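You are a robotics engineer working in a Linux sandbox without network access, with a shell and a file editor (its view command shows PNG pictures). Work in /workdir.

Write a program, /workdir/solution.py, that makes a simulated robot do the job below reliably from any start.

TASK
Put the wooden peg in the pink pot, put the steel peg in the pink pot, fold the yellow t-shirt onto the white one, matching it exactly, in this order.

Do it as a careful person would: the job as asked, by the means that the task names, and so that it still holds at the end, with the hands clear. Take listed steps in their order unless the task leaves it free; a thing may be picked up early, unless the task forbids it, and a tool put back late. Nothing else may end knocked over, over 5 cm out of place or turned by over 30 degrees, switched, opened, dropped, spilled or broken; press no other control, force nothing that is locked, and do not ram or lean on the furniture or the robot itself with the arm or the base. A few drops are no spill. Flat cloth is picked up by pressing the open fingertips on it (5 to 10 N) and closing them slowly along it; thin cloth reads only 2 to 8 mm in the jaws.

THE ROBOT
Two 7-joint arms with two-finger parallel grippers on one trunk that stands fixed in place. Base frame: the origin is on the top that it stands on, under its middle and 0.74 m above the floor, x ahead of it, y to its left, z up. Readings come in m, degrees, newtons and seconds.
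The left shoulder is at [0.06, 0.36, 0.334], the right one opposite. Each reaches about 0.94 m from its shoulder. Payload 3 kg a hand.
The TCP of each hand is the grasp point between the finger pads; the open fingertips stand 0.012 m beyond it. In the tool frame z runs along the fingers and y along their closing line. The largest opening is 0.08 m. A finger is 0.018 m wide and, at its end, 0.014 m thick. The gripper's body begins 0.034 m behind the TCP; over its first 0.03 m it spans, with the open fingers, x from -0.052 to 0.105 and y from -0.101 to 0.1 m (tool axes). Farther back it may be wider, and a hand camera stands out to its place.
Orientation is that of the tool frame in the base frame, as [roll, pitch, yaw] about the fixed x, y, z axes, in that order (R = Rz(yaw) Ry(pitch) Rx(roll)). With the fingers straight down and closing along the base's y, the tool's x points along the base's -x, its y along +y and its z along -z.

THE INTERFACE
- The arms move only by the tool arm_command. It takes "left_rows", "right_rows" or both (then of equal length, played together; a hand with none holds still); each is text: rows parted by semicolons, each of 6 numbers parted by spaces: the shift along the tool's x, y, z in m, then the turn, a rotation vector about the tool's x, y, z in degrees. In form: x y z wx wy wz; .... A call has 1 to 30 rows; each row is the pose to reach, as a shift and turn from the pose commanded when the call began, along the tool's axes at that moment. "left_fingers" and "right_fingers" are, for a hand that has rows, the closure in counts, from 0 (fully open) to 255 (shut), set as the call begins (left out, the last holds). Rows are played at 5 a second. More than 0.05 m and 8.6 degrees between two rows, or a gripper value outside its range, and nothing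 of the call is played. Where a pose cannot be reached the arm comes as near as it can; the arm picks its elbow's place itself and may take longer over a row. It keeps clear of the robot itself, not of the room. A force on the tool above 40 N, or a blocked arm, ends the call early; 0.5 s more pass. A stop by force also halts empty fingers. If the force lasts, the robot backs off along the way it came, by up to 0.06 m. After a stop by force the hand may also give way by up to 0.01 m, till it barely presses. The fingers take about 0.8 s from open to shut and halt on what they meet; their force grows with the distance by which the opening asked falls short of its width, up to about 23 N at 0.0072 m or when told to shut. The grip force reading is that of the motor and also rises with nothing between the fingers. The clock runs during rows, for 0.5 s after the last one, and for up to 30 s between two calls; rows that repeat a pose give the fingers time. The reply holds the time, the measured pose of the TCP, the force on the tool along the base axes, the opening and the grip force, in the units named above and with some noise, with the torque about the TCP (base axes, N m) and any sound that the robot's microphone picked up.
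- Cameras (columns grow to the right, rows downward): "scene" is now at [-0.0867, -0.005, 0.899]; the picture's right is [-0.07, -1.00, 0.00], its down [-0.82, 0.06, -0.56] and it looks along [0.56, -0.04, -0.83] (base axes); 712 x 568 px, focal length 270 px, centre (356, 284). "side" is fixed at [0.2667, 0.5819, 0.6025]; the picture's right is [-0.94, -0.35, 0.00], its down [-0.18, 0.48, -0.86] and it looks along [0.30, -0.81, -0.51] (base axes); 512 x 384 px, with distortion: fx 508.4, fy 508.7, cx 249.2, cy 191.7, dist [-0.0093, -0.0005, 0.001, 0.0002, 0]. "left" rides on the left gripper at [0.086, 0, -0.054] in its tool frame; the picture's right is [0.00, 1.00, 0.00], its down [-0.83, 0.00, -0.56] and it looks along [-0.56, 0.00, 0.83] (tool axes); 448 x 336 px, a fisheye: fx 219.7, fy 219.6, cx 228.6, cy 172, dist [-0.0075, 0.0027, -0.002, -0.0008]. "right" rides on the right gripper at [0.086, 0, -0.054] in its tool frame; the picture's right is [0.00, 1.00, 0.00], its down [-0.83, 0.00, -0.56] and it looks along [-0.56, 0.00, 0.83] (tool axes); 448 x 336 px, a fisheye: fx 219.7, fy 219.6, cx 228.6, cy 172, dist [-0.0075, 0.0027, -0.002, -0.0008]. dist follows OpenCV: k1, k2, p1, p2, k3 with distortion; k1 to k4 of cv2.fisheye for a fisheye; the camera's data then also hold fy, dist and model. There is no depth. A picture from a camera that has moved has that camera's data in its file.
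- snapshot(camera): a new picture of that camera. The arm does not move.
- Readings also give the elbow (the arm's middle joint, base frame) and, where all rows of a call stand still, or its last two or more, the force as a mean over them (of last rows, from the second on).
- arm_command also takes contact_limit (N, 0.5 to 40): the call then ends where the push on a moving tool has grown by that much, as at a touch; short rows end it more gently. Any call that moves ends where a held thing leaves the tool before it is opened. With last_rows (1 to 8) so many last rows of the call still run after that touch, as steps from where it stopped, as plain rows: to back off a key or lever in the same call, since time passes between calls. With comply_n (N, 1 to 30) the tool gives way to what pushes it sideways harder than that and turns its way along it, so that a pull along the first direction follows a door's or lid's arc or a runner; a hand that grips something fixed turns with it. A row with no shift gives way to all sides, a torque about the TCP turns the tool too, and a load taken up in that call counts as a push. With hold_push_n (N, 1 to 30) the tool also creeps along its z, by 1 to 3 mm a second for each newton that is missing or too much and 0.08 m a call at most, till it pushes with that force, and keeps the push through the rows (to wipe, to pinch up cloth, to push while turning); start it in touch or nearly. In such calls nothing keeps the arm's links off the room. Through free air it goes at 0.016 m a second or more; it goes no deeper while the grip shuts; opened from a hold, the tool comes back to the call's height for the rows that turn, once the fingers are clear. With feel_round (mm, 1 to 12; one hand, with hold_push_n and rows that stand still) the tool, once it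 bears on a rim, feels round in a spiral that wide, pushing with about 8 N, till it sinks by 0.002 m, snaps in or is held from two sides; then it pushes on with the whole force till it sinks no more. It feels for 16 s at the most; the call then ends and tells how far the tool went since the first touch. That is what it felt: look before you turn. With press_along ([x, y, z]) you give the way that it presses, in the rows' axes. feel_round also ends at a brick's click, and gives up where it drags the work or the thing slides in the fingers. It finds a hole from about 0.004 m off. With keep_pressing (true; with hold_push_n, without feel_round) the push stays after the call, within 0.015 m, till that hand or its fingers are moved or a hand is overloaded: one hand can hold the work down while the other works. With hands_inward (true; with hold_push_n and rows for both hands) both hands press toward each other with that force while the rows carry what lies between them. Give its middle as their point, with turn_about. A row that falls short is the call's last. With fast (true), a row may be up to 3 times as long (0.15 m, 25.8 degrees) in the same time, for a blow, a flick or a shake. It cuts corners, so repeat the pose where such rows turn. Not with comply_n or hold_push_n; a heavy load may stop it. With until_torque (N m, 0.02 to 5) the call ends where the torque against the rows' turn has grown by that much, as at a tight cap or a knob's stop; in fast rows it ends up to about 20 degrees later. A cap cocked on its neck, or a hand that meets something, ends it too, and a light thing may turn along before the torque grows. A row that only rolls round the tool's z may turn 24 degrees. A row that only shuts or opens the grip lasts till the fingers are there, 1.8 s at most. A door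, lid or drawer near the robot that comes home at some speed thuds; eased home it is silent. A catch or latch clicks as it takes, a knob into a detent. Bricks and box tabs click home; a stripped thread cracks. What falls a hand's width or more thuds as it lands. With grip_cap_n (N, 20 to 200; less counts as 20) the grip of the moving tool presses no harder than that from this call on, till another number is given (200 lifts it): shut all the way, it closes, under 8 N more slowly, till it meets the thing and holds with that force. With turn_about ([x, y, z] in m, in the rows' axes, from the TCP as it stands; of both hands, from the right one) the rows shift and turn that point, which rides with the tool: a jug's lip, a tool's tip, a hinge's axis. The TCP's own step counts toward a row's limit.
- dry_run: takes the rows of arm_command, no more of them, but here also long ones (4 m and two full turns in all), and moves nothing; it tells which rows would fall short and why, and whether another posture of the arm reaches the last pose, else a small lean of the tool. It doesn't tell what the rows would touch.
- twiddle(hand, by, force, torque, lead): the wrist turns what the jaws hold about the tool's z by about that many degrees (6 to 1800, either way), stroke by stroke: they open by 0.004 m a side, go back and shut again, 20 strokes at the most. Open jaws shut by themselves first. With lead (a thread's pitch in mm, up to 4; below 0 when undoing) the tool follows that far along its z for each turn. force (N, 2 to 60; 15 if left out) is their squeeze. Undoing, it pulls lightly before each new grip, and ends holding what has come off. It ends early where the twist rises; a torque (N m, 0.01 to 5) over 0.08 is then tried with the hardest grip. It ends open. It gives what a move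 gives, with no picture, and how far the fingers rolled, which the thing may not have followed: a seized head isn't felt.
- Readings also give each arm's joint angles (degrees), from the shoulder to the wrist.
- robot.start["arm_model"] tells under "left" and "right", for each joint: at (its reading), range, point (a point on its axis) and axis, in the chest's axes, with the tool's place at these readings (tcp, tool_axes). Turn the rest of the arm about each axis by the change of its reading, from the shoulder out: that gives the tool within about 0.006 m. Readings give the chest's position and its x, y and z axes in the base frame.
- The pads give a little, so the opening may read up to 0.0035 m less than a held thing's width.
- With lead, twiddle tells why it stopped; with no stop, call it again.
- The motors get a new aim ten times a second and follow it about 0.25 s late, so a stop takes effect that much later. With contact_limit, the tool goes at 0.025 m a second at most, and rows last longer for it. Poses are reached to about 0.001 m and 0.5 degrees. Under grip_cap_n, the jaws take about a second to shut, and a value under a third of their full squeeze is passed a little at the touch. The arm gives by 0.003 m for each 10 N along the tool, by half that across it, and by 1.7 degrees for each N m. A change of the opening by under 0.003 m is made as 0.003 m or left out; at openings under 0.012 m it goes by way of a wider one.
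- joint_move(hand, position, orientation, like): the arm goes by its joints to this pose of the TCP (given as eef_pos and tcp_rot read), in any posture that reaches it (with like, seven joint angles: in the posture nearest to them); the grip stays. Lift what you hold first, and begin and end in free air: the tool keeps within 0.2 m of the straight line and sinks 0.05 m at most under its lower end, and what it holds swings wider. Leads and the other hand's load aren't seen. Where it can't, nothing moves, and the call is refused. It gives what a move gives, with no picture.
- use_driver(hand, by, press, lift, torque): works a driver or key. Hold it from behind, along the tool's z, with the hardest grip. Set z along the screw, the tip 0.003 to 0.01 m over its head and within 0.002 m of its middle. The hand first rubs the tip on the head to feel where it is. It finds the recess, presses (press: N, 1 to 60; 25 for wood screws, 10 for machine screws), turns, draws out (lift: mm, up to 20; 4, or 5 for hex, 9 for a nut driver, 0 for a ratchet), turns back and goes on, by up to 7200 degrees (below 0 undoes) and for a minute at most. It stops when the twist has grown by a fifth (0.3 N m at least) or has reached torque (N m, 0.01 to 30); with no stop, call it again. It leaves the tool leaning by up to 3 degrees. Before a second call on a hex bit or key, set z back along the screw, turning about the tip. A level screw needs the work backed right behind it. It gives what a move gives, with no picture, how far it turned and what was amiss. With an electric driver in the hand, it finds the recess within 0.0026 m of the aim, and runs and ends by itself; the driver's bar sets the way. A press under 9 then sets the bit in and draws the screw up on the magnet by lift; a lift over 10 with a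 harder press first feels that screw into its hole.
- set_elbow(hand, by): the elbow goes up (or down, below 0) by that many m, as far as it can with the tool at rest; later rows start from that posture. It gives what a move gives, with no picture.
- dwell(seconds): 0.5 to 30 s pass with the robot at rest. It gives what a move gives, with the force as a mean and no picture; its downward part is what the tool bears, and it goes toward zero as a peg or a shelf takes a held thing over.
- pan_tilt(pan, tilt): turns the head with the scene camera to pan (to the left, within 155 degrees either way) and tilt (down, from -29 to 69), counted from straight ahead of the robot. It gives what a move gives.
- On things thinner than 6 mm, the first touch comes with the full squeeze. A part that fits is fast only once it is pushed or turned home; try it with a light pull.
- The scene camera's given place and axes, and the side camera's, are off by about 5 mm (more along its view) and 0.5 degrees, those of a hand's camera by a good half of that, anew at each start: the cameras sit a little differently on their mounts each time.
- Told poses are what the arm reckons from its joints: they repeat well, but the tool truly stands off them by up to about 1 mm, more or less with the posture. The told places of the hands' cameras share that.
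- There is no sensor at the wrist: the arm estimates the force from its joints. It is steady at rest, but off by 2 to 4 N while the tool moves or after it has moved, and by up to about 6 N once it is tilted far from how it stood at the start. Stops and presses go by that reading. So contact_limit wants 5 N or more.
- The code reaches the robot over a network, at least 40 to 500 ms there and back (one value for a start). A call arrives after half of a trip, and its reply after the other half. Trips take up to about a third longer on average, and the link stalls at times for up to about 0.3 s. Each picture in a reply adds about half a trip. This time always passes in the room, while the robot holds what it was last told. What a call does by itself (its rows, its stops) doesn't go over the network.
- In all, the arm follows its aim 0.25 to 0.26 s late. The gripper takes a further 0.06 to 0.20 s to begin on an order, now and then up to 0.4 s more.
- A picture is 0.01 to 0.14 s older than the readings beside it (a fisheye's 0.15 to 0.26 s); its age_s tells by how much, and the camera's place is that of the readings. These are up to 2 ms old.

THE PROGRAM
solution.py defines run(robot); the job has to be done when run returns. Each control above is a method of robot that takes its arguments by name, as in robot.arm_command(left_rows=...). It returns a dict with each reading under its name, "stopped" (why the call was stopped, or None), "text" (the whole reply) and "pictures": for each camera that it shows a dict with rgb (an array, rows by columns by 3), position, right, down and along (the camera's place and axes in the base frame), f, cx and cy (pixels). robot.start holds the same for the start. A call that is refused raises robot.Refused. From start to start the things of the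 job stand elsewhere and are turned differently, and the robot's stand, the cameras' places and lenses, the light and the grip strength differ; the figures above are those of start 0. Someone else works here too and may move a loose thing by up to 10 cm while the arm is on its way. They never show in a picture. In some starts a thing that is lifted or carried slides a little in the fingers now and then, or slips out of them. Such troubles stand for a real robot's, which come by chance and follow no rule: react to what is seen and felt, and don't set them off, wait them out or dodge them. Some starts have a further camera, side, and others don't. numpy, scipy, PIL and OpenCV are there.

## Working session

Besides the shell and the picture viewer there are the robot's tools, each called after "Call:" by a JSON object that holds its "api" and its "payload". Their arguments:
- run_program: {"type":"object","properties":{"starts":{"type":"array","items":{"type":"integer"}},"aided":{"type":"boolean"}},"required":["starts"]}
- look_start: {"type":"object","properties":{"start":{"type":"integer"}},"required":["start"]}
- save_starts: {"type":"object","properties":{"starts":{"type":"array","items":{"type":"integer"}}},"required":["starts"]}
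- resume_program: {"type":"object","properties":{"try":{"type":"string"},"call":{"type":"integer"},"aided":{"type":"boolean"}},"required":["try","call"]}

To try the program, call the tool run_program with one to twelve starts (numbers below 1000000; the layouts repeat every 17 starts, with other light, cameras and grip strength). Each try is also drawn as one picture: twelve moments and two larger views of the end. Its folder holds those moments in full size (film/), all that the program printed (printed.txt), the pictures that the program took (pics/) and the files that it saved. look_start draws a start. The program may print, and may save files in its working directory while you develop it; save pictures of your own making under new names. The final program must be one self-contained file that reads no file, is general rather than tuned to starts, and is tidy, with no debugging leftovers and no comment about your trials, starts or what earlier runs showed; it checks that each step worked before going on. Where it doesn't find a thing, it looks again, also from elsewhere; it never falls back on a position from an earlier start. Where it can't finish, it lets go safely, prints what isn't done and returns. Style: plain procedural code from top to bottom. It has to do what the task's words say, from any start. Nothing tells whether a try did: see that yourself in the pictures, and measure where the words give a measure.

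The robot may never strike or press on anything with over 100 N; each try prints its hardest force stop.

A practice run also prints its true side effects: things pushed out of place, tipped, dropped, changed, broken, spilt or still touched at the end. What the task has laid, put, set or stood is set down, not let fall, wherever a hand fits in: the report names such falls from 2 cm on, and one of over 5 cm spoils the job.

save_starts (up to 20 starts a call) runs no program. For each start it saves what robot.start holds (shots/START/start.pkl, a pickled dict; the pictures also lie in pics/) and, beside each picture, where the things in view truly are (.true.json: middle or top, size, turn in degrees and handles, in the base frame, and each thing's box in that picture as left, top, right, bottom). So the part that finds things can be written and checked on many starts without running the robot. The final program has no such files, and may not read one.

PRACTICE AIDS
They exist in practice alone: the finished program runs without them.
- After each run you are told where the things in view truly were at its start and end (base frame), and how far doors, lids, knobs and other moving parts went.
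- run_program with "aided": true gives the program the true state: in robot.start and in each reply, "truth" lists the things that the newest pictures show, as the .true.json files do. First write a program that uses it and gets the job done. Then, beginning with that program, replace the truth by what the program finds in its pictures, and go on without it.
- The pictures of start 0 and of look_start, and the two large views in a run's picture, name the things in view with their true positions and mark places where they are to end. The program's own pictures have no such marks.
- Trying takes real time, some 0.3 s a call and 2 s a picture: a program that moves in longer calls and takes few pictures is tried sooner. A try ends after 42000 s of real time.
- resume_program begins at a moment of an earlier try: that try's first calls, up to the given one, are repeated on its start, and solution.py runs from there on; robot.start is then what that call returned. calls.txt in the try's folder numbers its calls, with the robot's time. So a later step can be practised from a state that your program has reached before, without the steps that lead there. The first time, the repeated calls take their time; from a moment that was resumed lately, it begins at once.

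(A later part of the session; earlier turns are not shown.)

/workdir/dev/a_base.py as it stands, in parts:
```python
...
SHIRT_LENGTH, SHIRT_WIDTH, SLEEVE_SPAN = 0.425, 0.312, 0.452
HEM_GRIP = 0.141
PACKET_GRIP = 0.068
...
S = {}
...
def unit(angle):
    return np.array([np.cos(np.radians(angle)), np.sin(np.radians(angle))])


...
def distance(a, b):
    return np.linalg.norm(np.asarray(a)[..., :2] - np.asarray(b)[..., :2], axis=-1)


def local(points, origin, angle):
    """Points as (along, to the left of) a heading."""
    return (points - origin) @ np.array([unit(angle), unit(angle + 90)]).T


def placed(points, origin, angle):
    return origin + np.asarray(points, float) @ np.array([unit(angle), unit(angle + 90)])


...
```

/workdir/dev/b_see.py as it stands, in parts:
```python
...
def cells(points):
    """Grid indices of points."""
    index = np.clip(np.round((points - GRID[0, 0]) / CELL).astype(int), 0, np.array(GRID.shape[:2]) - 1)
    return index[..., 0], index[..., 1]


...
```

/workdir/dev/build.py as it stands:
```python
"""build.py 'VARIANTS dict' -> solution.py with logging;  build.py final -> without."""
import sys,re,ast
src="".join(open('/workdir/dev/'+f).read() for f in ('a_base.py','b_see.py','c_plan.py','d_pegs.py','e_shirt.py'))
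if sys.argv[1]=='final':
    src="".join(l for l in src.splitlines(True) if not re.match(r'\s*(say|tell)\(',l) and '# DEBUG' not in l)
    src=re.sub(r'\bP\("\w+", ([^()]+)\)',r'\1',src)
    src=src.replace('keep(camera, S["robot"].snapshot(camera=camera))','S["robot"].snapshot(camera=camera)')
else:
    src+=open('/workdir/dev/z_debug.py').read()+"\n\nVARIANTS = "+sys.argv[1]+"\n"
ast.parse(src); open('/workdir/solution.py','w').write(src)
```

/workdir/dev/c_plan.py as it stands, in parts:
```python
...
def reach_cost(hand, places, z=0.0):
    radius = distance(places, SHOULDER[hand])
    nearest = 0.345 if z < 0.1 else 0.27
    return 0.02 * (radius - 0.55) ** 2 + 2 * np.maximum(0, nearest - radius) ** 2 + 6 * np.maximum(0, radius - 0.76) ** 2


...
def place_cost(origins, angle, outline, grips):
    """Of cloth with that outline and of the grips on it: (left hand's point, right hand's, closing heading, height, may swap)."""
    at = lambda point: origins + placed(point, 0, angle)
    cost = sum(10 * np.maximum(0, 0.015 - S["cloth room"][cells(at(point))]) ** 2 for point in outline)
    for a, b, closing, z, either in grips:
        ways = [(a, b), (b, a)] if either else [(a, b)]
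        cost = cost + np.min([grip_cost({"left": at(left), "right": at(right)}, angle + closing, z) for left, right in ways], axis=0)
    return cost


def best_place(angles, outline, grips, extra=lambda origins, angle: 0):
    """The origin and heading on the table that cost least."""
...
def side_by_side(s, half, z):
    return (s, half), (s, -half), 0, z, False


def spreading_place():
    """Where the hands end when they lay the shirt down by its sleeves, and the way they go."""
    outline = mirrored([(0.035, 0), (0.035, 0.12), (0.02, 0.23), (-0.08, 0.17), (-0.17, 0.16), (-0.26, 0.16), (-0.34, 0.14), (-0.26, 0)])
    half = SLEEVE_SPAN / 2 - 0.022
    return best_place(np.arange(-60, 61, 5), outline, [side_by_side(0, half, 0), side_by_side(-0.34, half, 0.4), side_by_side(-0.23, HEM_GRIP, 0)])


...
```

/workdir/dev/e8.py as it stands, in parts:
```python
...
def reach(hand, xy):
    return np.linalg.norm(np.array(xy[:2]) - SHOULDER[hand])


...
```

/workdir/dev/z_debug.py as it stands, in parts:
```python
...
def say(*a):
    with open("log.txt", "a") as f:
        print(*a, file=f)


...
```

```bash
cd /workdir && cat dev/mot.py dev/act.py dev/e8.py
```

```text
import time
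import numpy as np
import cv2
from scipy import ndimage
from scipy.spatial.transform import Rotation as Rot

HANDS = ("left", "right")
SHOULDER = {"left": np.array([0.06, 0.36]), "right": np.array([0.06, -0.36])}
SIDE = {"left": 1, "right": -1}
S = {"aim": {}}


def unit(deg):
    return np.array([np.cos(np.radians(deg)), np.sin(np.radians(deg))])


def heading(v):
    return np.degrees(np.arctan2(v[1], v[0]))


def wrap(deg, period=360.0):
    return (deg + period / 2) % period - period / 2


def axes(q):
    """Tool axes of a pose [x, y, z, yaw, pitch, roll]: fingers down, leaning ahead by pitch and left by roll."""
    return Rot.from_euler("ZYX", [q[3], -q[4], q[5]], degrees=True).as_matrix() @ np.diag([-1.0, 1.0, -1.0])


def measured(hand):
    r = S["r"]
    R = Rot.from_euler("xyz", r[hand + "_tcp_rot"], degrees=True).as_matrix() @ np.diag([-1.0, 1.0, -1.0])
    yaw, pitch, roll = Rot.from_matrix(R).as_euler("ZYX", degrees=True)
    p = np.array(r[hand + "_eef_pos"], float)
    near = heading(p[:2] - SHOULDER[hand]) + SIDE[hand] * r[hand + "_joint angles"][6]
    return np.array([*p, near + wrap(yaw - near), -pitch, roll])


def note(reply):
    S["r"] = reply
    for h in HANDS:
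        now = measured(h)
        off = now - S["aim"].get(h, now + 1)
        loose = now[2] < 0.09
        if np.abs(off[:3]).max() > (0.012 if loose else 0.004) or np.abs(off[3:]).max() > (4 if loose else 1.8):
            if h in S["aim"]:
                say("   resync", h, off.round(3), [x[:300] for x in reply["text"].split("\n") if not x.startswith(("left_", "right_", "time_s", "chest", "head", "truth"))][:3])
            S["aim"][h] = now
    return reply


def counts(width):
    return int(round(255 * (1 - width / 0.08)))


def between(hand, a, b, f, swing):
    """The pose at a fraction of the way; with swing, on an arc about the shoulder."""
    q = a + (b - a) * f
    if swing:
        u, v = a[:2] - SHOULDER[hand], b[:2] - SHOULDER[hand]
        q[:2] = SHOULDER[hand] + unit(heading(u) + f * wrap(heading(v) - heading(u))) * (np.linalg.norm(u) * (1 - f) + np.linalg.norm(v) * f)
    return q


def sample(paths, speed=0.22, turn=38.0, start=None, swing=False):
    """Poses 0.2 s apart along the hands' way points, the hands keeping step leg by leg."""
    now = {h: (start or S["aim"])[h] for h in paths}
    rows = {h: [] for h in paths}
    for i in range(max(len(p) for p in paths.values())):
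        goal = {h: np.array(p[min(i, len(p) - 1)], float) for h, p in paths.items()}
        seconds = 0.2
        for h in paths:
            steps = np.diff([between(h, now[h], goal[h], f, swing) for f in np.linspace(0, 1, 11)], axis=0) * 10
            seconds = max(seconds, np.linalg.norm(steps[:, :3], axis=1).max() / speed, np.linalg.norm(steps[0, 3:]) / turn)
        n = int(np.ceil(seconds / 0.2 - 1e-6))
        for h in paths:
            rows[h] += [between(h, now[h], goal[h], k / n, swing) for k in range(1, n + 1)]
        now = goal
    return rows


def row_text(hand, rows):
    q0 = S["aim"][hand]
    R0 = axes(q0)
    return "; ".join("%.5f %.5f %.5f %.3f %.3f %.3f" % (*(R0.T @ (q - q0)[:3]), *Rot.from_matrix(R0.T @ axes(q)).as_rotvec(degrees=True))
                     for q in rows)


def play(rows, widths=None, **opts):
    n, i = len(next(iter(rows.values()))), 0
    while i < n:
        j = min(n, i + 30)
        while max(abs(q[3] - S["aim"][h][3]) for h in rows for q in rows[h][i:j]) > 165:
            j -= 1
        args = {h + "_rows": row_text(h, rows[h][i:j]) for h in rows}
        args.update({h + "_fingers": counts(w) for h, w in (widths or {}).items()})
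        reply = S["robot"].arm_command(**args, **opts)
        for h in rows:
            S["aim"][h] = rows[h][j - 1]
        if reply["stopped"]:
            say("   stopped:", reply["stopped"])
            S["r"] = reply
            for h in rows:
                S["aim"][h] = measured(h)
            return note(reply)
        note(reply)
        i = j
    return reply


def move(paths, widths=None, speed=0.22, turn=38.0, **opts):
    return play(sample(paths, speed, turn), widths, **opts)


def join(*parts):
    return {h: sum((p[h] for p in parts), []) for h in parts[0]}


def last(rows):
    return {h: r[-1] for h, r in rows.items()}


def snap(camera):
    r = S["robot"].snapshot(camera=camera)
    S["snap"] = r
    return r["pictures"][camera]


def say(*a):
    with open("log.txt", "a") as f:
        print(*a, file=f)


def tell(tag=""):
    r = S["r"]
    say("[%s] t=%.1f real=%.0f" % (tag, r["time_s"], time.time() - S["t0"]),
        *["| %s %s F%s w%.4f" % (h[0], " ".join("%.3f" % v if i < 3 else "%.0f" % v for i, v in enumerate(measured(h))), r[h + "_wrist_force"], r[h + "_gripper_width"]) for h in HANDS])


def truth(name):
    for src in (S.get("snap"), S["r"]):
        for t in (src or {}).get("truth", []):
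            if t["name"].startswith(name):
                return t


def begin(robot):
    S["robot"] = robot
    S["t0"] = time.time()
    note(robot.start)


BODY_WIDTH = 0.312
PRESS = 0.012
PARK = {"left": [0.5, 0.42, 0.3], "right": [0.45, -0.3, 0.3]}


def pick_yaw(hand, closing, points, away=None):
    """Of the yaws that close the jaws along a heading, the one that suits joint 7 and keeps the camera from the other hand."""
    best = None
    for k in range(-3, 4):
        yaw = closing - 90 + 180 * k
        q7 = [SIDE[hand] * (yaw + d - heading(np.array(p[:2]) - SHOULDER[hand])) for p, d in points]
        cost = 10 * max(0, max(q7) - 98, -188 - min(q7)) + 0.1 * abs(yaw - S["aim"][hand][3])
        if away is not None:
            cost += 100 * (unit(yaw) @ away)
        if best is None or cost < best[0]:
            best = (cost, yaw)
    return best[1]


def lean(yaw, toward, deg):
    """Pitch and roll that lean the fingertips toward a heading."""
    return [deg * np.cos(np.radians(toward - yaw)), deg * np.sin(np.radians(toward - yaw))]


def eased(hand, q):
    """The pose, leaned so that the wrist is neither too near the shoulder nor too far from it."""
    q = np.array(q, float)
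    out = q[:2] - SHOULDER[hand]
    wrist = np.linalg.norm(out - 0.21 * axes(q)[:2, 2])
    farthest = 0.76 - 1.0 * max(0, q[2] - 0.15) ** 2
    q[4:] += lean(q[3], heading(out), np.degrees(np.arcsin(np.clip((wrist - np.clip(wrist, 0.345, farthest)) / 0.21, -0.45, 0.6))))
    return q


def arrived(goals):
    return all(np.linalg.norm(measured(h)[:3] - q[:3]) < 0.01 for h, q in goals.items())


def travel(goals, widths=None):
    """Through free air; where the arms are in each other's way they go one after the other."""
    goals = {h: np.array(q, float) for h, q in goals.items()}
    for hands in (list(goals), ["right"], ["left"], ["right"], ["left"]):
        hands = [h for h in hands if h in goals and (len(hands) == len(goals) or not arrived({h: goals[h]}))]
        if hands:
            play(sample({h: [goals[h]] for h in hands}, swing=True), {h: w for h, w in (widths or {}).items() if h in hands})
        if arrived(goals):
            return True
    return False


def look(centre, height=0.57, yaw=-90):
    tcp = np.array([*centre, height]) - axes([0, 0, 0, yaw, -21, 0]) @ [0.086, 0, -0.054]
    right = [*PARK["right"], S["aim"]["right"][3], 0, 0]
    if np.linalg.norm((S["aim"]["left"] - S["aim"]["right"])[:2]) < 0.2:
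        travel({"right": right})
    travel({"left": [*tcp, yaw, -21, 0], "right": right}, {"left": 0.08})
    return snap("left")


def look_shirt(centre, tag, height=0.57, z=0.005):
    shirt = find_shirt(look(centre, height), centre, z)
    t = truth("yellow")
    say(tag, "area %.4f print %.4f" % (shirt["area"], len(shirt["print"]) * CELL ** 2), {k: v for k, v in (t or {}).items() if k not in ("name", "box")})
    tell(tag)
    return shirt


def hold_still(hands, n, shift=None):
    """Rows that give the jaws time."""
    shift = shift or {h: np.zeros(3) for h in hands}
    return {h: [S["aim"][h] + [*shift[h] * min(1, (i + 1) / 2), 0, 0, 0] + [0, 0, 0.0003 * (i % 2), 0, 0, 0] for i in range(n)] for h in hands}


def pinch(grips, width=0.035, bite=0.02, floor=0.0, thick=0.0, high=0.12, scoop=True, study=False):
    """grips: hand -> (edge point, heading into the cloth, yaw). True if every hand has cloth."""
    todo = dict(grips)
    for attempt in range(3):
        at = lambda h, z: [*(todo[h][0] + unit(todo[h][1]) * (bite - width / 2)), floor + z, todo[h][2], 0, 0]
        if attempt == 0 and not travel({h: at(h, high) for h in todo}, {h: width for h in todo}):
            return False
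        rows = sample({h: [at(h, PRESS + thick + 0.016)] for h in todo}, speed=0.22 if attempt == 0 else 0.03)
        play(join(rows, sample({h: [at(h, PRESS + thick)] for h in todo}, speed=0.025, start=last(rows))), {h: width for h in todo})
        tell("pressed")
        ease = {h: np.clip((S["r"][h + "_wrist_force"][2] - 9) * 0.0003, -0.002, 0.004) for h in todo}
        shift = {h: np.array([*unit(todo[h][1]) * (width / 2 - 0.004) * scoop, ease[h]]) for h in todo}
        if play(hold_still(todo, 4, shift), {h: 0 for h in todo})["stopped"]:
            play(hold_still(todo, 4), {h: 0 for h in todo})
        tell("shut")
        if study:
            for h in todo:
                snap(h)
        todo = {h: g for h, g in todo.items() if S["r"][h + "_gripper_width"] < 0.001}
        if not todo:
            return True
        move({h: [S["aim"][h] + [0, 0, 0.016, 0, 0, 0]] for h in todo}, speed=0.08)
        bite += 0.012
        width += 0.004
    return False


def release(wipe, width=0.04, up=0.1, rise=0.01):
    rows = hold_still(wipe, 4)
    rows = join(rows, sample({h: [rows[h][-1] + [*wipe[h], rise, 0, 0, 0]] for h in wipe}, speed=0.08, start=last(rows)))
    rows = join(rows, sample({h: [eased(h, [*rows[h][-1][:2], up + rows[h][-1][2], rows[h][-1][3], 0, 0])] for h in wipe}, start=last(rows)))
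    if play(rows, {h: width for h in wipe})["stopped"]:
        move({h: [S["aim"][h] + [0, 0, up, 0, 0, 0]] for h in wipe}, {h: width for h in wipe})


def carry(legs, speed=0.22):
    reply = move({h: [leg[h] for leg in legs] for h in legs[0]}, speed=speed)
    tell("carried")
    return reply


def raised(shift, up):
    return {h: S["aim"][h] + [*shift[h], up, 0, 0, 0] for h in shift}


def pair(middle, across, half, z, toward=0, tilt=0):
    """Both hands, cameras outward; across is the heading from the right hand to the left."""
    yaws = {"left": across - 180, "right": across}
    return {h: eased(h, [*(middle + SIDE[h] * half * unit(across)), z, yaws[h], *lean(yaws[h], toward, tilt)]) for h in HANDS}


def assign(a, b):
    cost = lambda r: r * r + 50 * max(0, r - 0.77, 0.33 - r)
    ca = sum(cost(np.linalg.norm(p[:2] - SHOULDER[h])) for h, p in (("left", a), ("right", b)))
    cb = sum(cost(np.linalg.norm(p[:2] - SHOULDER[h])) for h, p in (("left", b), ("right", a)))
    return {"left": a, "right": b} if ca < cb else {"left": b, "right": a}


def fold_over(edge, goal, toward, width=0.035, bite=0.02, thick=0.0, arc=0.75, end_z=0.024, opening=0.04, wipe=0.02):
    """Pinch the edge points and turn them over onto the goal points."""
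    n = unit(toward)
    apart = edge["left"] - edge["right"]
    grips = {h: (edge[h], toward, pick_yaw(h, toward, [(edge[h], 0), (goal[h], 0)], SIDE[h] * apart / np.linalg.norm(apart))) for h in edge}
    if not pinch(grips, width, bite, thick=thick):
        raise RuntimeError("pinch")
    steps = max(8, int(max(np.linalg.norm(goal[h] - edge[h]) for h in edge) / 0.028))
    rows = {h: [] for h in grips}
    for h in grips:
        q = S["aim"][h]
        end = goal[h] - n * ((q[:2] - edge[h]) @ n + 0.004)
        for t in np.linspace(0, 1, steps + 1)[1:]:
            z = q[2] + (end_z - q[2]) * t + arc * np.linalg.norm(end - q[:2]) / 2 * np.sin(np.pi * t)
            rows[h].append(np.array([*(q[:2] + (end - q[:2]) * (1 - np.cos(np.pi * t)) / 2), z, q[3], 0, 0]))
        rows[h].insert(-1, (rows[h][-2] + 2 * rows[h][-1]) / 3)
    play(rows)
    tell("folded")
    release({h: n * wipe for h in grips}, opening)


def body_frame(shirt, hem):
    """The hem's middle, the heading to the collar, and the length."""
    st = local(shirt["points"], hem["middle"], hem["angle"])
    length = np.percentile(st[:, 0], 99.9)
    mids = np.array([[s, span(st, 1, s).mean()] for s in np.arange(0.04, 0.2, 0.02)])
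    neck = np.array([length, np.mean(np.percentile(st[st[:, 0] > length - 0.022, 1], [2, 98]))])
    slope, offset = np.polyfit(*np.vstack([mids, [neck] * 4]).T, 1)
    return placed([0, offset], hem["middle"], hem["angle"]), hem["angle"] + np.degrees(np.arctan(slope)), length


def box_of(points, angle, search=25):
    """The tightest rectangle near a heading: centre, heading, length, width."""
    best = None
    for a in angle + np.arange(-search, search + 0.1, 1.0):
        low, high = np.percentile(local(points, np.zeros(2), a), [1.5, 98.5], axis=0)
        if best is None or np.prod(high - low) < best[0]:
            best = (np.prod(high - low), placed((low + high) / 2, np.zeros(2), a), a, *((high - low) / 0.97))
    return best[1:]


def camera_pose(hand, centre, height, yaw):
    return np.array([*(np.array([*centre, height]) - axes([0, 0, 0, yaw, -21, 0]) @ [0.086, 0, -0.054]), yaw, -21, 0])


def shot(cam, tag):
    pic = snap(cam)
    S["n"] = S.get("n", 0) + 1
    import pickle
    pickle.dump(dict(cam=pic, truth=S["snap"].get("truth"), tag=tag, aim=dict(S["aim"])), open("shot%02d_%s.pkl" % (S["n"], tag), "wb"))
    for t in S["snap"].get("truth", []):
        S.setdefault("known", {})[t["name"]] = t
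    return pic


def known(name):
    return S["known"][name]


def reach(hand, xy):
    return np.linalg.norm(np.array(xy[:2]) - SHOULDER[hand])


def run(robot):
    begin(robot)
    S["known"] = {t["name"]: t for t in robot.start["truth"]}
    travel({"left": camera_pose("left", [0.42, 0.26], 0.55, 0), "right": camera_pose("right", [0.42, -0.26], 0.55, 0)})
    tell("survey")
    for c in ("left", "right", "scene"):
        shot(c, "survey_" + c)
    pile = known("folded white t-shirt")
    travel({"left": camera_pose("left", pile["centre"][:2], 0.36, 0)})
    shot("left", "pile")
    travel({"left": camera_pose("left", pile["centre"][:2], 0.36, -90)})
    shot("left", "pile90")
    hand = "right" if reach("right", known("pink pot")["centre"]) > 0.33 else "left"
    other = "left" if hand == "right" else "right"
    travel({other: eased(other, [*(SHOULDER[other] + unit(SIDE[other] * 15) * 0.45), 0.3, 0, 0, 0])})
    first = None
    for name in ("wooden peg", "steel peg"):
        for attempt in range(3):
            peg, pot = known(name), known("pink pot")
            xy = np.array(peg["centre"][:2])
            out = heading(xy - SHOULDER[hand])
            yaw = out + wrap(peg["yaw"] - out, 180)
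            tilt = 25 if reach(other, xy) < 0.2 else 0
            travel({hand: [*xy, 0.16, yaw, tilt, 0]}, {hand: 0.08})
            shot(hand, name[:4] + "_high")
            say(known(name), S["r"]["text"][-300:] if 0 else "")
            xy = np.array(known(name)["centre"][:2])
            yaw = out + wrap(known(name)["yaw"] - out, 180)
            move({hand: [[*xy, 0.075, yaw, tilt, 0]]})
            shot(hand, name[:4] + "_low")
            say(known(name))
            if np.linalg.norm(np.array(known(name)["centre"][:2]) - xy) > 0.005:
                continue
            move({hand: [[*xy, 0.035, yaw, tilt, 0]]}, {hand: 0.05})
            move({hand: [[*xy, 0.0145 + 0.002 * (tilt > 0), yaw, tilt, 0]]}, speed=0.04, contact_limit=10)
            tell("down")
            play(hold_still([hand], 5), {hand: 0})
            tell("shut")
            move({hand: [[*xy, 0.085, yaw, tilt, 0]]}, speed=0.1)
            tell("lifted")
            shot(hand, name[:4] + "_held")
            say(known(name), known("pink pot"))
            if S["r"][hand + "_gripper_width"] < 0.008:
                continue
            pxy = np.array(known("pink pot")["centre"][:2])
            if first is not None:
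                yaw = out + wrap(first + 90 - out, 180)
            move({hand: [[*pxy, 0.085, yaw, 0, 0]]}, speed=0.12)
            tell("over")
            shot(hand, name[:4] + "_over")
            say(known(name), known("pink pot"))
            if S["r"][hand + "_gripper_width"] < 0.008:
                continue
            pxy = np.array(known("pink pot")["centre"][:2])
            move({hand: [[*pxy, 0.085, yaw, 0, 0], [*pxy, 0.05, yaw, 0, 0]]}, speed=0.1)
            move({hand: [[*pxy, 0.02 if first is None else 0.033, yaw, 0, 0]]}, speed=0.03, contact_limit=6)
            tell("in")
            play(hold_still([hand], 4), {hand: 0.03})
            move({hand: [[*pxy, 0.085, yaw, 0, 0]]}, speed=0.1)
            travel({hand: camera_pose(hand, pxy, 0.25, yaw)}, {hand: 0.08})
            shot(hand, name[:4] + "_in")
            say(known(name), known("pink pot"))
            first = yaw
            break
    travel({hand: eased(hand, [*(SHOULDER[hand] + unit(SIDE[hand] * 15) * 0.45), 0.3, 0, 0, 0])})
    tell("end")
```

```bash
cd /workdir && cat runs/010_start102/log.txt | cut -c1-260; cat runs/009_start8/log.txt | cut -c1-240 | head -120
```

```text
[survey] t=2.2 real=6 | l 0.481 0.260 0.469 0 -21 -0 F[-1.4, -0.3, -0.8] w0.0800 | r 0.480 -0.260 0.469 -0 -21 -0 F[0.8, -0.1, -0.9] w0.0800
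{'name': 'wooden peg', 'centre': [0.642, -0.232, 0.008], 'size': [0.072, 0.019, 0.016], 'yaw': 88.0, 'tilt': 0, 'foot_top_z': [0.0, 0.016]} 
{'name': 'wooden peg', 'centre': [0.642, -0.232, 0.008], 'size': [0.072, 0.019, 0.016], 'yaw': 88.0, 'tilt': 0, 'foot_top_z': [0.0, 0.016]}
[down] t=18.4 real=56 | l 0.495 0.476 0.300 0 0 -0 F[0.4, 0.1, -0.6] w0.0800 | r 0.642 -0.233 0.015 88 -0 0 F[0.3, -0.1, 0.8] w0.0499
[shut] t=20.4 real=63 | l 0.495 0.476 0.300 0 0 -0 F[0.3, 0.1, -0.7] w0.0800 | r 0.642 -0.233 0.015 88 -0 0 F[0.2, 0.0, 1.0] w0.0158
[lifted] t=21.8 real=69 | l 0.495 0.476 0.300 0 0 -0 F[0.4, 0.2, -0.6] w0.0800 | r 0.642 -0.233 0.086 88 -0 0 F[-0.5, -0.4, -1.1] w0.0158
{'name': 'wooden peg', 'centre': [0.642, -0.232, 0.079], 'size': [0.072, 0.019, 0.016], 'yaw': 88.0, 'tilt': 0, 'foot_top_z': [0.071, 0.087]} {'name': 'pink pot', 'centre': [0.456, -0.303, 0.025], 'size': [0.11, 0.11, 0.051], 'yaw': -18.0, 'tilt': 0, 'foot_top
[over] t=24.4 real=82 | l 0.495 0.476 0.300 0 0 -0 F[0.3, -0.1, -0.7] w0.0800 | r 0.456 -0.304 0.086 88 -0 -0 F[1.1, 0.3, -0.8] w0.0158
{'name': 'wooden peg', 'centre': [0.456, -0.303, 0.079], 'size': [0.072, 0.019, 0.016], 'yaw': 88.0, 'tilt': 0, 'foot_top_z': [0.071, 0.087]} {'name': 'pink pot', 'centre': [0.456, -0.303, 0.025], 'size': [0.11, 0.11, 0.051], 'yaw': -18.0, 'tilt': 0, 'foot_top
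[in] t=27.5 real=96 | l 0.495 0.476 0.300 0 0 -0 F[0.3, 0.0, -0.8] w0.0800 | r 0.456 -0.303 0.020 88 -0 0 F[-0.1, 0.0, 1.0] w0.0158
{'name': 'wooden peg', 'centre': [0.456, -0.302, 0.012], 'size': [0.072, 0.019, 0.016], 'yaw': 88.0, 'tilt': 0, 'foot_top_z': [0.004, 0.02]} {'name': 'pink pot', 'centre': [0.456, -0.303, 0.025], 'size': [0.11, 0.11, 0.051], 'yaw': -18.0, 'tilt': 0, 'foot_top_
{'name': 'steel peg', 'centre': [0.62, -0.354, 0.008], 'size': [0.072, 0.019, 0.016], 'yaw': 94.0, 'tilt': 0, 'foot_top_z': [0.0, 0.016]} 
{'name': 'steel peg', 'centre': [0.62, -0.354, 0.008], 'size': [0.072, 0.019, 0.016], 'yaw': 94.0, 'tilt': 0, 'foot_top_z': [0.0, 0.016]}
[down] t=41.8 real=132 | l 0.495 0.476 0.300 0 0 -0 F[0.2, -0.1, -0.8] w0.0800 | r 0.620 -0.354 0.014 -86 -0 -0 F[0.3, -0.2, 0.3] w0.0499
[shut] t=43.8 real=137 | l 0.495 0.476 0.300 0 0 -0 F[0.1, -0.1, -0.8] w0.0800 | r 0.620 -0.354 0.014 -86 -0 -0 F[0.2, -0.2, 0.4] w0.0158
[lifted] t=45.2 real=141 | l 0.495 0.476 0.300 0 0 -0 F[0.1, 0.0, -0.8] w0.0800 | r 0.620 -0.354 0.085 -86 -0 -0 F[-0.9, -0.5, -0.2] w0.0158
{'name': 'steel peg', 'centre': [0.62, -0.355, 0.079], 'size': [0.072, 0.019, 0.016], 'yaw': 94.0, 'tilt': 0, 'foot_top_z': [0.071, 0.087]} {'name': 'pink pot', 'centre': [0.456, -0.303, 0.025], 'size': [0.11, 0.11, 0.051], 'yaw': -18.0, 'tilt': 0, 'foot_top_z
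[over] t=48.3 real=151 | l 0.495 0.476 0.300 -0 0 -0 F[0.2, -0.1, -1.0] w0.0800 | r 0.456 -0.303 0.085 -2 -0 -0 F[0.5, -1.1, -0.8] w0.0158
{'name': 'steel peg', 'centre': [0.457, -0.303, 0.079], 'size': [0.072, 0.019, 0.016], 'yaw': 178.0, 'tilt': 0, 'foot_top_z': [0.071, 0.087]} {'name': 'pink pot', 'centre': [0.456, -0.303, 0.025], 'size': [0.11, 0.11, 0.051], 'yaw': -18.0, 'tilt': 0, 'foot_top
   stopped: stopped in row 3 (right hand): the force on the tool changed by as much as was asked; the commanded pose now lies on the row's line, as far along as the tool got
[in] t=51.3 real=164 | l 0.495 0.476 0.300 0 0 -0 F[0.1, 0.0, -1.0] w0.0800 | r 0.457 -0.303 0.034 -2 -0 -0 F[-0.2, -0.7, 2.4] w0.0158
{'name': 'steel peg', 'centre': [0.458, -0.303, 0.028], 'size': [0.072, 0.019, 0.016], 'yaw': 178.0, 'tilt': 0, 'foot_top_z': [0.02, 0.036]} {'name': 'pink pot', 'centre': [0.456, -0.303, 0.025], 'size': [0.11, 0.11, 0.051], 'yaw': -18.0, 'tilt': 0, 'foot_top_
[end] t=57.0 real=179 | l 0.495 0.476 0.300 -0 0 -0 F[0.0, -0.1, -0.7] w0.0800 | r 0.494 -0.477 0.301 0 -0 0 F[0.0, 0.0, -0.5] w0.0800
8 {'a': 28, 'home': (0.268, -0.005), 'inset': 0.022, 'tip': 0.09, 'crease': 0.093, 'opening': 0.04, 'wipe': 0.02, 'short': 0.03, 'fw': 0.045, 'fbite': 0.025, 'touch': -0.125, 'bulge': 0.02}
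heap area 0.0295 print 0.0000 {'centre': [0.517, 0.161, 0.032], 'corners': [[0.469, 0.278, 0.008], [0.418, 0.205, 0.002], [0.588, 0.061, 0.004], [0.618, 0.11, 0.004]], 'top_z': 0.111, 'own_corners': [[0.596, 0.165, 0.001], [0.524, 0.157, 0.
[heap] t=5.5 real=19 | l 0.520 0.109 0.488 -90 -21 0 F[-0.1, 0.0, -1.4] w0.0800 | r 0.450 -0.300 0.300 0 -0 0 F[0.7, 1.2, 1.2] w0.0800
[pressed] t=11.7 real=65 | l 0.476 0.255 0.015 -60 0 -0 F[-0.4, 0.1, 8.6] w0.0499 | r 0.577 0.082 0.016 120 0 -0 F[-2.1, 0.1, 10.5] w0.0499
[shut] t=14.7 real=193 | l 0.476 0.254 0.015 -60 -0 0 F[-2.8, -1.3, 11.6] w0.0039 | r 0.577 0.082 0.016 120 -0 -0 F[1.0, 1.8, 8.9] w0.0041
[carried] t=20.5 real=421 | l 0.640 0.343 0.035 -90 -0 0 F[-2.0, 0.1, 1.7] w0.0037 | r 0.639 -0.064 0.035 90 -0 -0 F[0.1, 1.6, 1.2] w0.0039
open area 0.0828 print 0.0000 {'centre': [0.588, 0.126, 0.01], 'corners': [[0.655, 0.363, 0.002], [0.428, 0.28, 0.002], [0.435, -0.023, 0.009], [0.651, -0.08, 0.023]], 'top_z': 0.042, 'own_corners': [[0.435, -0.013, 0.005], [0.428, 0.28, 0.
[open] t=27.1 real=480 | l 0.500 0.080 0.489 -90 -21 0 F[-0.8, 0.6, -0.3] w0.0798 | r 0.450 -0.300 0.300 90 -0 0 F[0.8, 1.0, 0.1] w0.0497
[pressed] t=32.9 real=513 | l 0.428 0.266 0.015 -89 -0 0 F[-2.8, 0.0, 8.5] w0.0345 | r 0.435 -0.010 0.015 91 -0 -0 F[-1.7, -0.9, 7.8] w0.0345
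[shut] t=34.3 real=540 | l 0.442 0.265 0.015 -89 0 0 F[-3.7, -0.5, 9.4] w0.0018 | r 0.448 -0.010 0.015 91 -0 0 F[-2.3, 0.7, 7.4] w0.0023
[carried] t=39.2 real=625 | l 0.573 0.314 0.480 -62 -0 10 F[-0.9, -0.8, 0.7] w0.0018 | r 0.704 0.069 0.480 118 2 -34 F[-0.6, 1.8, -0.8] w0.0023
print pixels 91 [315 223]
[carried] t=43.7 real=705 | l 0.205 0.117 0.025 -62 -17 -1 F[-0.6, 0.3, 0.0] w0.0018 | r 0.334 -0.127 0.025 118 -0 0 F[0.1, 2.0, 1.1] w0.0023
flat area 0.1415 print 0.0000 {'centre': [0.455, 0.088, 0.005], 'corners': [[0.508, 0.313, 0.015], [0.186, 0.127, 0.013], [0.326, -0.148, 0.002], [0.665, 0.002, 0.01]], 'top_z': 0.035, 'own_corners': [[0.325, -0.143, 0.011], [0.186, 0.127, 
[flat] t=50.1 real=752 | l 0.444 0.028 0.489 -90 -21 0 F[-1.3, -0.7, -0.9] w0.0798 | r 0.450 -0.300 0.300 118 -0 0 F[-0.2, -0.6, 0.2] w0.0393
frame [ 0.25193551 -0.01228574] 26.482718799964452 0.42999641953774376
tip [0.33999642 0.20374502]
[pressed] t=56.2 real=789 | l 0.467 0.319 0.016 -154 -0 0 F[-1.9, -0.4, 8.6] w0.0382 | r 0.196 0.137 0.015 26 -0 -0 F[0.0, 0.7, 5.5] w0.0393
[shut] t=57.6 real=820 | l 0.475 0.306 0.016 -154 -0 0 F[-3.9, 4.3, 10.9] w0.0021 | r 0.202 0.125 0.015 26 0 -0 F[-0.3, 3.5, 9.3] w0.0023
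[folded] t=60.8 real=888 | l 0.554 0.143 0.024 -154 -0 0 F[-0.6, 0.5, 2.5] w0.0021 | r 0.248 0.029 0.024 26 -0 -0 F[0.3, 2.0, 2.6] w0.0023
side area 0.1123 print 0.0000 {'centre': [0.462, 0.068, 0.006], 'corners': [[0.587, 0.253, 0.006], [0.211, 0.071, 0.013], [0.314, -0.144, 0.002], [0.662, 0.004, 0.011]], 'top_z': 0.04, 'own_corners': [[0.315, -0.14, 0.012], [0.24, 0.018, 0.
[side] t=67.0 real=947 | l 0.441 0.020 0.418 -90 -21 0 F[-0.4, 0.7, 0.2] w0.0800 | r 0.451 -0.299 0.300 26 -0 -0 F[-0.1, 1.1, -0.5] w0.0403
tip [ 0.33999642 -0.17995999]
[pressed] t=72.7 real=979 | l 0.636 -0.020 0.016 -153 0 -0 F[-2.3, 0.5, 9.1] w0.0380 | r 0.325 -0.139 0.015 26 -0 0 F[0.3, 0.7, 9.7] w0.0373
[shut] t=74.1 real=1008 | l 0.630 -0.007 0.016 -153 -0 0 F[1.2, -2.1, 7.9] w0.0021 | r 0.319 -0.126 0.015 26 0 0 F[0.4, 0.2, 7.3] w0.0023
[folded] t=76.5 real=1056 | l 0.569 0.114 0.025 -153 0 -0 F[-0.2, 0.5, 2.8] w0.0021 | r 0.283 -0.055 0.025 26 -0 -0 F[-0.5, 1.2, 1.7] w0.0023
side area 0.0841 print 0.0000 {'centre': [0.455, 0.084, 0.007], 'corners': [[0.59, 0.25, 0.006], [0.213, 0.068, 0.013], [0.294, -0.104, 0.005], [0.662, 0.09, 0.006]], 'top_z': 0.037, 'own_corners': [[0.274, -0.06, 0.013], [0.243, 0.015, 0.0
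[side] t=83.2 real=1131 | l 0.441 0.021 0.419 -90 -21 0 F[-1.3, 0.5, 0.5] w0.0800 | r 0.450 -0.299 0.300 26 -0 0 F[-0.5, 2.0, 0.3] w0.0403
[pressed] t=89.4 real=1167 | l 0.223 0.045 0.016 -64 0 0 F[-1.0, 1.4, 7.3] w0.0400 | r 0.278 -0.079 0.017 116 -0 -0 F[0.5, 0.7, 5.4] w0.0403
[shut] t=90.8 real=1200 | l 0.237 0.052 0.017 -64 0 0 F[-3.5, -1.6, 9.8] w0.0032 | r 0.292 -0.072 0.016 117 0 -0 F[-1.3, 1.2, 8.0] w0.0023
[folded] t=94.8 real=1290 | l 0.566 0.220 0.032 -64 -0 0 F[-1.0, 0.1, 2.2] w0.0030 | r 0.626 0.098 0.032 117 -0 0 F[0.8, 1.0, 0.7] w0.0023
packet area 0.0411 print 0.0000 {'centre': [0.526, 0.12, 0.013], 'corners': [[0.587, 0.249, 0.006], [0.4, 0.167, 0.015], [0.476, -0.003, 0.016], [0.657, 0.088, 0.007]], 'top_z': 0.045, 'own_corners': [[0.636, 0.123, 0.012], [0.599, 0.199, 0
[packet] t=102.7 real=1370 | l 0.539 0.070 0.339 -90 -21 0 F[-1.0, 0.9, 1.0] w0.0800 | r 0.450 -0.300 0.300 117 0 0 F[0.8, 0.4, 0.5] w0.0403
packet [0.53181711 0.12536042] 26.482718799964452 0.2185741988410825 0.18919803260695597
[pressed] t=107.5 real=1410 | l 0.410 0.140 0.020 -64 0 1 F[-2.6, 0.9, 12.8] w0.0449 | r 0.468 0.017 0.020 116 0 -1 F[-1.6, -0.6, 9.7] w0.0451
[shut] t=109.0 real=1456 | l 0.426 0.147 0.020 -64 0 0 F[-3.6, -1.4, 10.3] w0.0041 | r 0.483 0.026 0.021 117 -0 -0 F[-1.8, 0.6, 11.5] w0.0064
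[carried] t=111.7 real=1537 | l 0.274 0.067 0.024 -80 -0 0 F[0.0, -0.1, 2.5] w0.0039 | r 0.296 -0.068 0.025 100 -0 -0 F[0.3, 0.7, 4.7] w0.0060
[carried] t=124.8 real=1631 | l 0.539 0.662 0.021 96 -20 -0 F[-1.3, -0.9, 1.0] w0.0798 | r 0.450 -0.300 0.300 100 -0 0 F[0.2, 1.2, 0.9] w0.0451
[carried] t=129.9 real=1657 | l 0.519 0.366 0.022 96 -20 -0 F[-0.8, 1.8, 1.3] w0.0798 | r 0.450 -0.300 0.300 100 -0 0 F[0.1, 1.2, 0.9] w0.0451
[carried] t=131.7 real=1665 | l 0.514 0.414 0.160 96 -20 -0 F[0.3, 0.2, 1.0] w0.0798 | r 0.450 -0.300 0.300 100 -0 0 F[0.2, 1.5, 0.9] w0.0451
{'name': 'folded white t-shirt', 'centre': [0.577, 0.271, 0.031], 'size': [0.189, 0.229, 0.021], 'yaw': 100.0, 'tilt': 0, 'foot_top_z': [0.021, 0.042]} {'name': 'folded blue t-shirt', 'centre': [0.578, 0.262, 0.01], 'size': [0.189, 0.229, 0
back area 0.0422 print 0.0000 {'centre': [0.381, 0.016, 0.012], 'corners': [[0.478, 0.125, 0.006], [0.274, 0.093, 0.018], [0.297, -0.09, 0.007], [0.502, -0.05, 0.008]], 'top_z': 0.045, 'own_corners': [[0.487, -0.014, 0.012], [0.469, 0.072, 
[back] t=140.1 real=1690 | l 0.384 -0.044 0.338 -90 -21 0 F[-0.4, 1.1, 0.8] w0.0798 | r 0.450 -0.300 0.300 100 -0 0 F[0.1, 1.4, 0.9] w0.0451
packet [0.38853944 0.0196037 ] 11.0 0.22424278398640346 0.18957709791040595
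[pressed] t=144.7 real=1723 | l 0.271 0.066 0.019 -79 -0 1 F[-3.1, 1.1, 15.0] w0.0446 | r 0.293 -0.068 0.020 101 0 -0 F[-2.4, -1.0, 10.6] w0.0449
[shut] t=146.1 real=1757 | l 0.288 0.069 0.020 -79 0 -0 F[-4.5, -0.6, 9.7] w0.0044 | r 0.311 -0.064 0.020 101 -0 -0 F[-1.9, 0.1, 12.3] w0.0057
[carried] t=151.8 real=1914 | l 0.423 0.313 0.303 -80 -0 0 F[-0.1, -2.3, 0.9] w0.0044 | r 0.445 0.179 0.303 100 -0 -0 F[-0.6, 0.4, 0.8] w0.0055
[carried] t=157.3 real=2050 | l 0.656 0.354 0.070 -80 -0 -0 F[-0.9, -0.3, 4.8] w0.0044 | r 0.679 0.220 0.071 100 14 -21 F[-1.3, -1.1, 2.3] w0.0053
on pile area 0.0441 print 0.0077 {'centre': [0.591, 0.274, 0.055], 'corners': [[0.668, 0.378, 0.059], [0.449, 0.337, 0.036], [0.487, 0.165, 0.044], [0.701, 0.201, 0.057]], 'top_z': 0.079, 'own_corners': [[0.548, 0.178, 0.047], [0.528, 0.338
[on pile] t=165.7 real=2151 | l 0.577 0.210 0.279 -90 -21 0 F[0.3, 0.6, 1.1] w0.0798 | r 0.450 -0.300 0.300 100 -0 0 F[0.3, 1.9, 0.7] w0.0504
{'name': 'folded white t-shirt', 'centre': [0.576, 0.271, 0.031], 'size': [0.189, 0.229, 0.021], 'yaw': 100.0, 'tilt': 0, 'foot_top_z': [0.021, 0.042]}
[carried] t=169.7 real=2163 | l 0.600 0.140 0.022 -80 -38 0 F[-2.4, 0.8, 1.1] w0.0798 | r 0.450 -0.300 0.300 100 -0 -0 F[0.0, 1.3, 0.3] w0.0504
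   stopped: stopped in row 13 (left hand): the force on the tool passed its limit at 40 N (the readings are from after the stop); the commanded pose is now the measured one
[carried] t=172.8 real=2245 | l 0.585 0.284 0.028 -80 -38 0 F[0.1, 0.8, 2.6] w0.0798 | r 0.450 -0.300 0.300 100 -0 0 F[-0.2, 1.3, 0.2] w0.0504
[carried] t=175.1 real=2290 | l 0.579 0.376 0.160 -80 -38 0 F[-1.1, 0.2, 0.0] w0.0798 | r 0.450 -0.300 0.300 100 -0 0 F[0.0, 1.5, -0.1] w0.0504
end area 0.0445 print 0.0078 {'centre': [0.574, 0.501, 0.055], 'corners': [[0.656, 0.602, 0.059], [0.434, 0.571, 0.036], [0.464, 0.397, 0.044], [0.68, 0.421, 0.058]], 'top_z': 0.079, 'own_corners': [[0.522, 0.403, 0.047], [0.513, 0.567, 0.0
[end] t=177.3 real=2295 | l 0.552 0.466 0.278 -90 -21 -0 F[-0.7, 0.5, 1.1] w0.0798 | r 0.450 -0.300 0.300 100 -0 0 F[0.2, 2.0, 0.3] w0.0504
{'name': 'folded white t-shirt', 'centre': [0.552, 0.528, 0.031], 'size': [0.189, 0.229, 0.021], 'yaw': 96.0, 'tilt': 0, 'foot_top_z': [0.021, 0.042]} {'name': 'folded white t-shirt', 'centre': [0.558, 0.497, 0.031], 'size': [0.189, 0.229, 
```

```bash
cd /workdir && python3 - <<'EOF'
import re
p='dev/c_plan.py'; s=open(p).read()
s=s.replace('''    nearest = 0.345 if z < 0.1 else 0.27
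    return 0.02 * (radius - 0.55) ** 2 + 2 * np.maximum(0, nearest - radius) ** 2 + 6 * np.maximum(0, radius - 0.76) ** 2
''','''    nearest, farthest = (0.345, 0.76) if z < 0.1 else (0.27, 0.8 - 0.4 * (z - 0.15) ** 2)
    return 0.02 * (radius - 0.55) ** 2 + 2 * np.maximum(0, nearest - radius) ** 2 + 6 * np.maximum(0, radius - farthest) ** 2
''')
s=s.replace('''    """Of cloth with that outline and of the grips on it: (left hand's point, right hand's, closing heading, height, may swap)."""
    at = lambda point: origins + placed(point, 0, angle)
    cost = sum(10 * np.maximum(0, 0.015 - S["cloth room"][cells(at(point))]) ** 2 for point in outline)
''','''    """Of cloth and of the grips on it. Its outline is a list of (place along it, half width there);
    a grip is (left hand's point, right hand's, closing heading, height, whether the hands may swap)."""
    at = lambda point: origins + placed(point, 0, angle)
    cost = sum(10 * np.maximum(0, 0.015 - S["cloth room"][cells(at((s, t)))]) ** 2 for s, half in outline for t in np.linspace(-half, half, 6))
''')
a=s.index('def spreading_place'); b=s.index('def assign')
s=s[:a]+'''def spreading_place(heap):
    """Where the hands end when they lay the shirt down by its sleeves, and the way they go."""
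    outline = [(0.035, 0.12), (0.02, 0.23), (-0.08, 0.17), (-0.17, 0.16), (-0.26, 0.16), (-0.34, 0.14)]
    half = SLEEVE_SPAN / 2 - 0.022
    grips = [side_by_side(0, half, 0), side_by_side(-0.34, half, 0.4), side_by_side(-0.23, HEM_GRIP, 0)]
    extra = lambda origins, angle: 0.3 * distance(origins - unit(angle) * 0.12, heap) ** 2 + 3e-6 * angle ** 2
    return best_place(np.arange(-60, 61, 5), outline, grips, extra)


def turning_place():
    """Where the hem can be laid so that each hand reaches both of its corners."""
    outline = [(0, 0.16), (0.1, 0.16), (0.2, 0.16), (0.28, 0.2), (0.34, 0.18)]
    grips = [side_by_side(0, HEM_GRIP, 0), side_by_side(0, -HEM_GRIP, 0), side_by_side(0.3, -HEM_GRIP, 0.4)]
    return best_place(np.arange(70, 111, 5), outline, grips)


def folding_place():
    """Where the flat shirt can lie with all grips of its folds in reach."""
    outline = [(0, 0.156), (0.08, 0.156), (0.16, 0.156), (0.26, 0.21), (0.35, 0.225), (0.39, 0.14), (SHIRT_LENGTH, 0.05)]
    grips = [side_by_side(0, HEM_GRIP, 0), side_by_side(0.42, HEM_GRIP, 0.48), side_by_side(0, PACKET_GRIP, 0), side_by_side(0.39, PACKET_GRIP, 0)]
    grips += [((0.016, side * 0.156), (0.36, side * 0.21), 90, 0, True) for side in (1, -1)]
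    return best_place(np.arange(-60, 71, 3), outline, grips)


def stacking_place(pile, side):
    """Where the pile, pushed from one side, is in the reach of both hands."""
    outline = [(s, 0.08) for s in (-0.11, 0, 0.125)]
    grips = [side_by_side(0.1, PACKET_GRIP, 0.12), side_by_side(-0.13, PACKET_GRIP, 0.3)]
    lengths = np.arange(0.04, 0.42, 0.01)[:, None]
    options = []
    for turn in np.arange(-18, 19, 2):
        angle = pile["angle"] + turn
        way = unit(angle - 90 * side) * lengths
        cost = place_cost(pile["middle"] + way, angle, outline, grips) + 0.03 * lengths[:, 0] + 3e-6 * turn ** 2
        cost += sum(place_cost(pile["middle"] + way * part, angle, outline, []) for part in (0.25, 0.5, 0.75))
        options.append((cost.min(), tuple(pile["middle"] + way[cost.argmin()]), angle))
    say("   stack", min(options))
    return {"middle": np.array(min(options)[1]), "angle": min(options)[2]}


def resting_place(fold, angle):
    """Where the folded shirt can wait, as straight behind its fold as may be."""
    outline = [(s, 0.105) for s in (0, 0.08, 0.16, 0.23)]
    extra = lambda origins, a: local(origins, fold, angle) ** 2 @ [0.02, 0.2] + 3e-6 * (a - angle) ** 2
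    return best_place(angle + np.arange(-30, 31, 5), outline, [side_by_side(0, PACKET_GRIP, 0)], extra)


'''+s[b:]
open(p,'w').write(s)
p='dev/e_shirt.py'; s=open(p).read()
s=s.replace('spreading_place()','spreading_place(shirt["middle"])')
open(p,'w').write(s)
p='dev/t8.py'; s=open(p).read()
s=s.replace('spreading_place()','spreading_place(S["shirt"]["middle"])')
open(p,'w').write(s)
EOF
python3 dev/build.py '{}' && python3 dev/t8.py runs/010_start10{0,1,2,3,4,6,7,9} runs/010_start110 2>&1 | cut -c1-150
```

```text
/workdir/runs/010_start100 {'middle': array([0.63436832, 0.35268445]), 'angle': np.float64(-43.0)} {'middle': array([ 0.077615  , -0.09211685]), 'cove
   place [0.48 0.03] -40 cost 0.0087
   place [ 0.39 -0.02] 105 cost 0.0044
   place [0.22 0.  ] 45 cost 0.0479
   stack (np.float64(0.004688414537140579), (np.float64(0.5982594175044654), np.float64(0.3047663178940565)), np.float64(-37.0))
   place [0.33 0.05] 45.0 cost 0.0015
3.6s
/workdir/runs/010_start101 {'middle': array([0.55739061, 0.53544446]), 'angle': np.float64(1.0)} {'middle': array([ 0.49183941, -0.21054225]), 'covere
   place [0.64 0.18] -10 cost 0.0027
   place [ 0.45 -0.04] 95 cost 0.0030
   place [ 0.27 -0.07] 33 cost 0.0077
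   stack (np.float64(0.009709750599652166), (np.float64(0.5101508885602919), np.float64(0.3308267464655119)), np.float64(-13.0))
   place [0.36 0.  ] 28.0 cost 0.0010
3.9s
/workdir/runs/010_start102 {'middle': array([0.55705457, 0.4554164 ]), 'angle': np.float64(-3.0)} {'middle': array([ 0.45285593, -0.30890659]), 'cover
   place [0.65 0.08] -5 cost 0.0033
   place [ 0.45 -0.04] 95 cost 0.0030
   place [ 0.27 -0.04] 27 cost 0.0098
   stack (np.float64(0.010914835493048353), (np.float64(0.5608941005276512), np.float64(0.23544990934909535)), np.float64(1.0))
   place [ 0.39 -0.04] 12.0 cost 0.0019
3.8s
/workdir/runs/010_start103 {'middle': array([0.54339864, 0.56226465]), 'angle': np.float64(-4.0)} {'middle': array([ 0.50599998, -0.15099999]), 'cover
   place [0.66 0.19] -5 cost 0.0027
   place [ 0.45 -0.04] 95 cost 0.0030
   place [ 0.26 -0.07] 39 cost 0.0077
   stack (np.float64(0.009834713243214246), (np.float64(0.4901758224311162), np.float64(0.3487995896204654)), np.float64(-14.0))
   place [0.33 0.01] 34.0 cost 0.0013
4.0s
/workdir/runs/010_start104 {'middle': array([0.54469626, 0.58980107]), 'angle': np.float64(1.0)} {'middle': array([ 0.47375277, -0.2692357 ]), 'covere
   place [0.65 0.19] -5 cost 0.0028
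   place [ 0.45 -0.04] 95 cost 0.0030
   place [ 0.27 -0.05] 27 cost 0.0099
   stack (np.float64(0.01099054320673433), (np.float64(0.48845849955633397), np.float64(0.3462085567272005)), np.float64(-13.0))
   place [0.44 0.03] 22.0 cost 0.0003
4.1s
/workdir/runs/010_start106 {'middle': array([0.53479327, 0.54643311]), 'angle': np.float64(9.0)} {'middle': array([ 0.51466352, -0.22458988]), 'covere
   place [0.64 0.16] -10 cost 0.0028
   place [ 0.45 -0.04] 95 cost 0.0030
   place [ 0.28 -0.08] 33 cost 0.0069
   stack (np.float64(0.010496797128105001), (np.float64(0.5003776915225971), np.float64(0.3291416718153717)), np.float64(-9.0))
   place [ 0.39 -0.01] 28.0 cost 0.0007
3.8s
/workdir/runs/010_start107 {'middle': array([0.5449885 , 0.53156155]), 'angle': np.float64(5.0)} {'middle': array([ 0.46093663, -0.24428298]), 'covere
   place [0.63 0.19] -10 cost 0.0029
   place [ 0.45 -0.04] 95 cost 0.0030
   place [ 0.28 -0.05] 18 cost 0.0104
   stack (np.float64(0.009770889566214042), (np.float64(0.49999828455920164), np.float64(0.33668753720569355)), np.float64(-13.0))
   place [0.44 0.  ] 18.0 cost 0.0002
3.8s
/workdir/runs/010_start109 {'middle': array([0.55805002, 0.5561345 ]), 'angle': np.float64(1.0)} {'middle': array([ 0.50311071, -0.19720665]), 'covere
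   place [0.64 0.16] -10 cost 0.0028
   place [ 0.45 -0.04] 95 cost 0.0030
   place [ 0.27 -0.07] 36 cost 0.0072
   stack (np.float64(0.010254704044869533), (np.float64(0.506311274944068), np.float64(0.3320293877001099)), np.float64(-13.0))
   place [ 0.34 -0.01] 36.0 cost 0.0010
3.8s
/workdir/runs/010_start110 {'middle': array([0.55283611, 0.51655934]), 'angle': np.float64(6.0)} {'middle': array([ 0.47753649, -0.24871135]), 'covere
   place [0.64 0.16] -10 cost 0.0028
   place [ 0.45 -0.04] 95 cost 0.0030
   place [ 0.27 -0.05] 27 cost 0.0096
   stack (np.float64(0.009604292964244494), (np.float64(0.5112537688419524), np.float64(0.3209298175343732)), np.float64(-12.0))
   place [0.45 0.03] 17.0 cost 0.0005
3.9s
```

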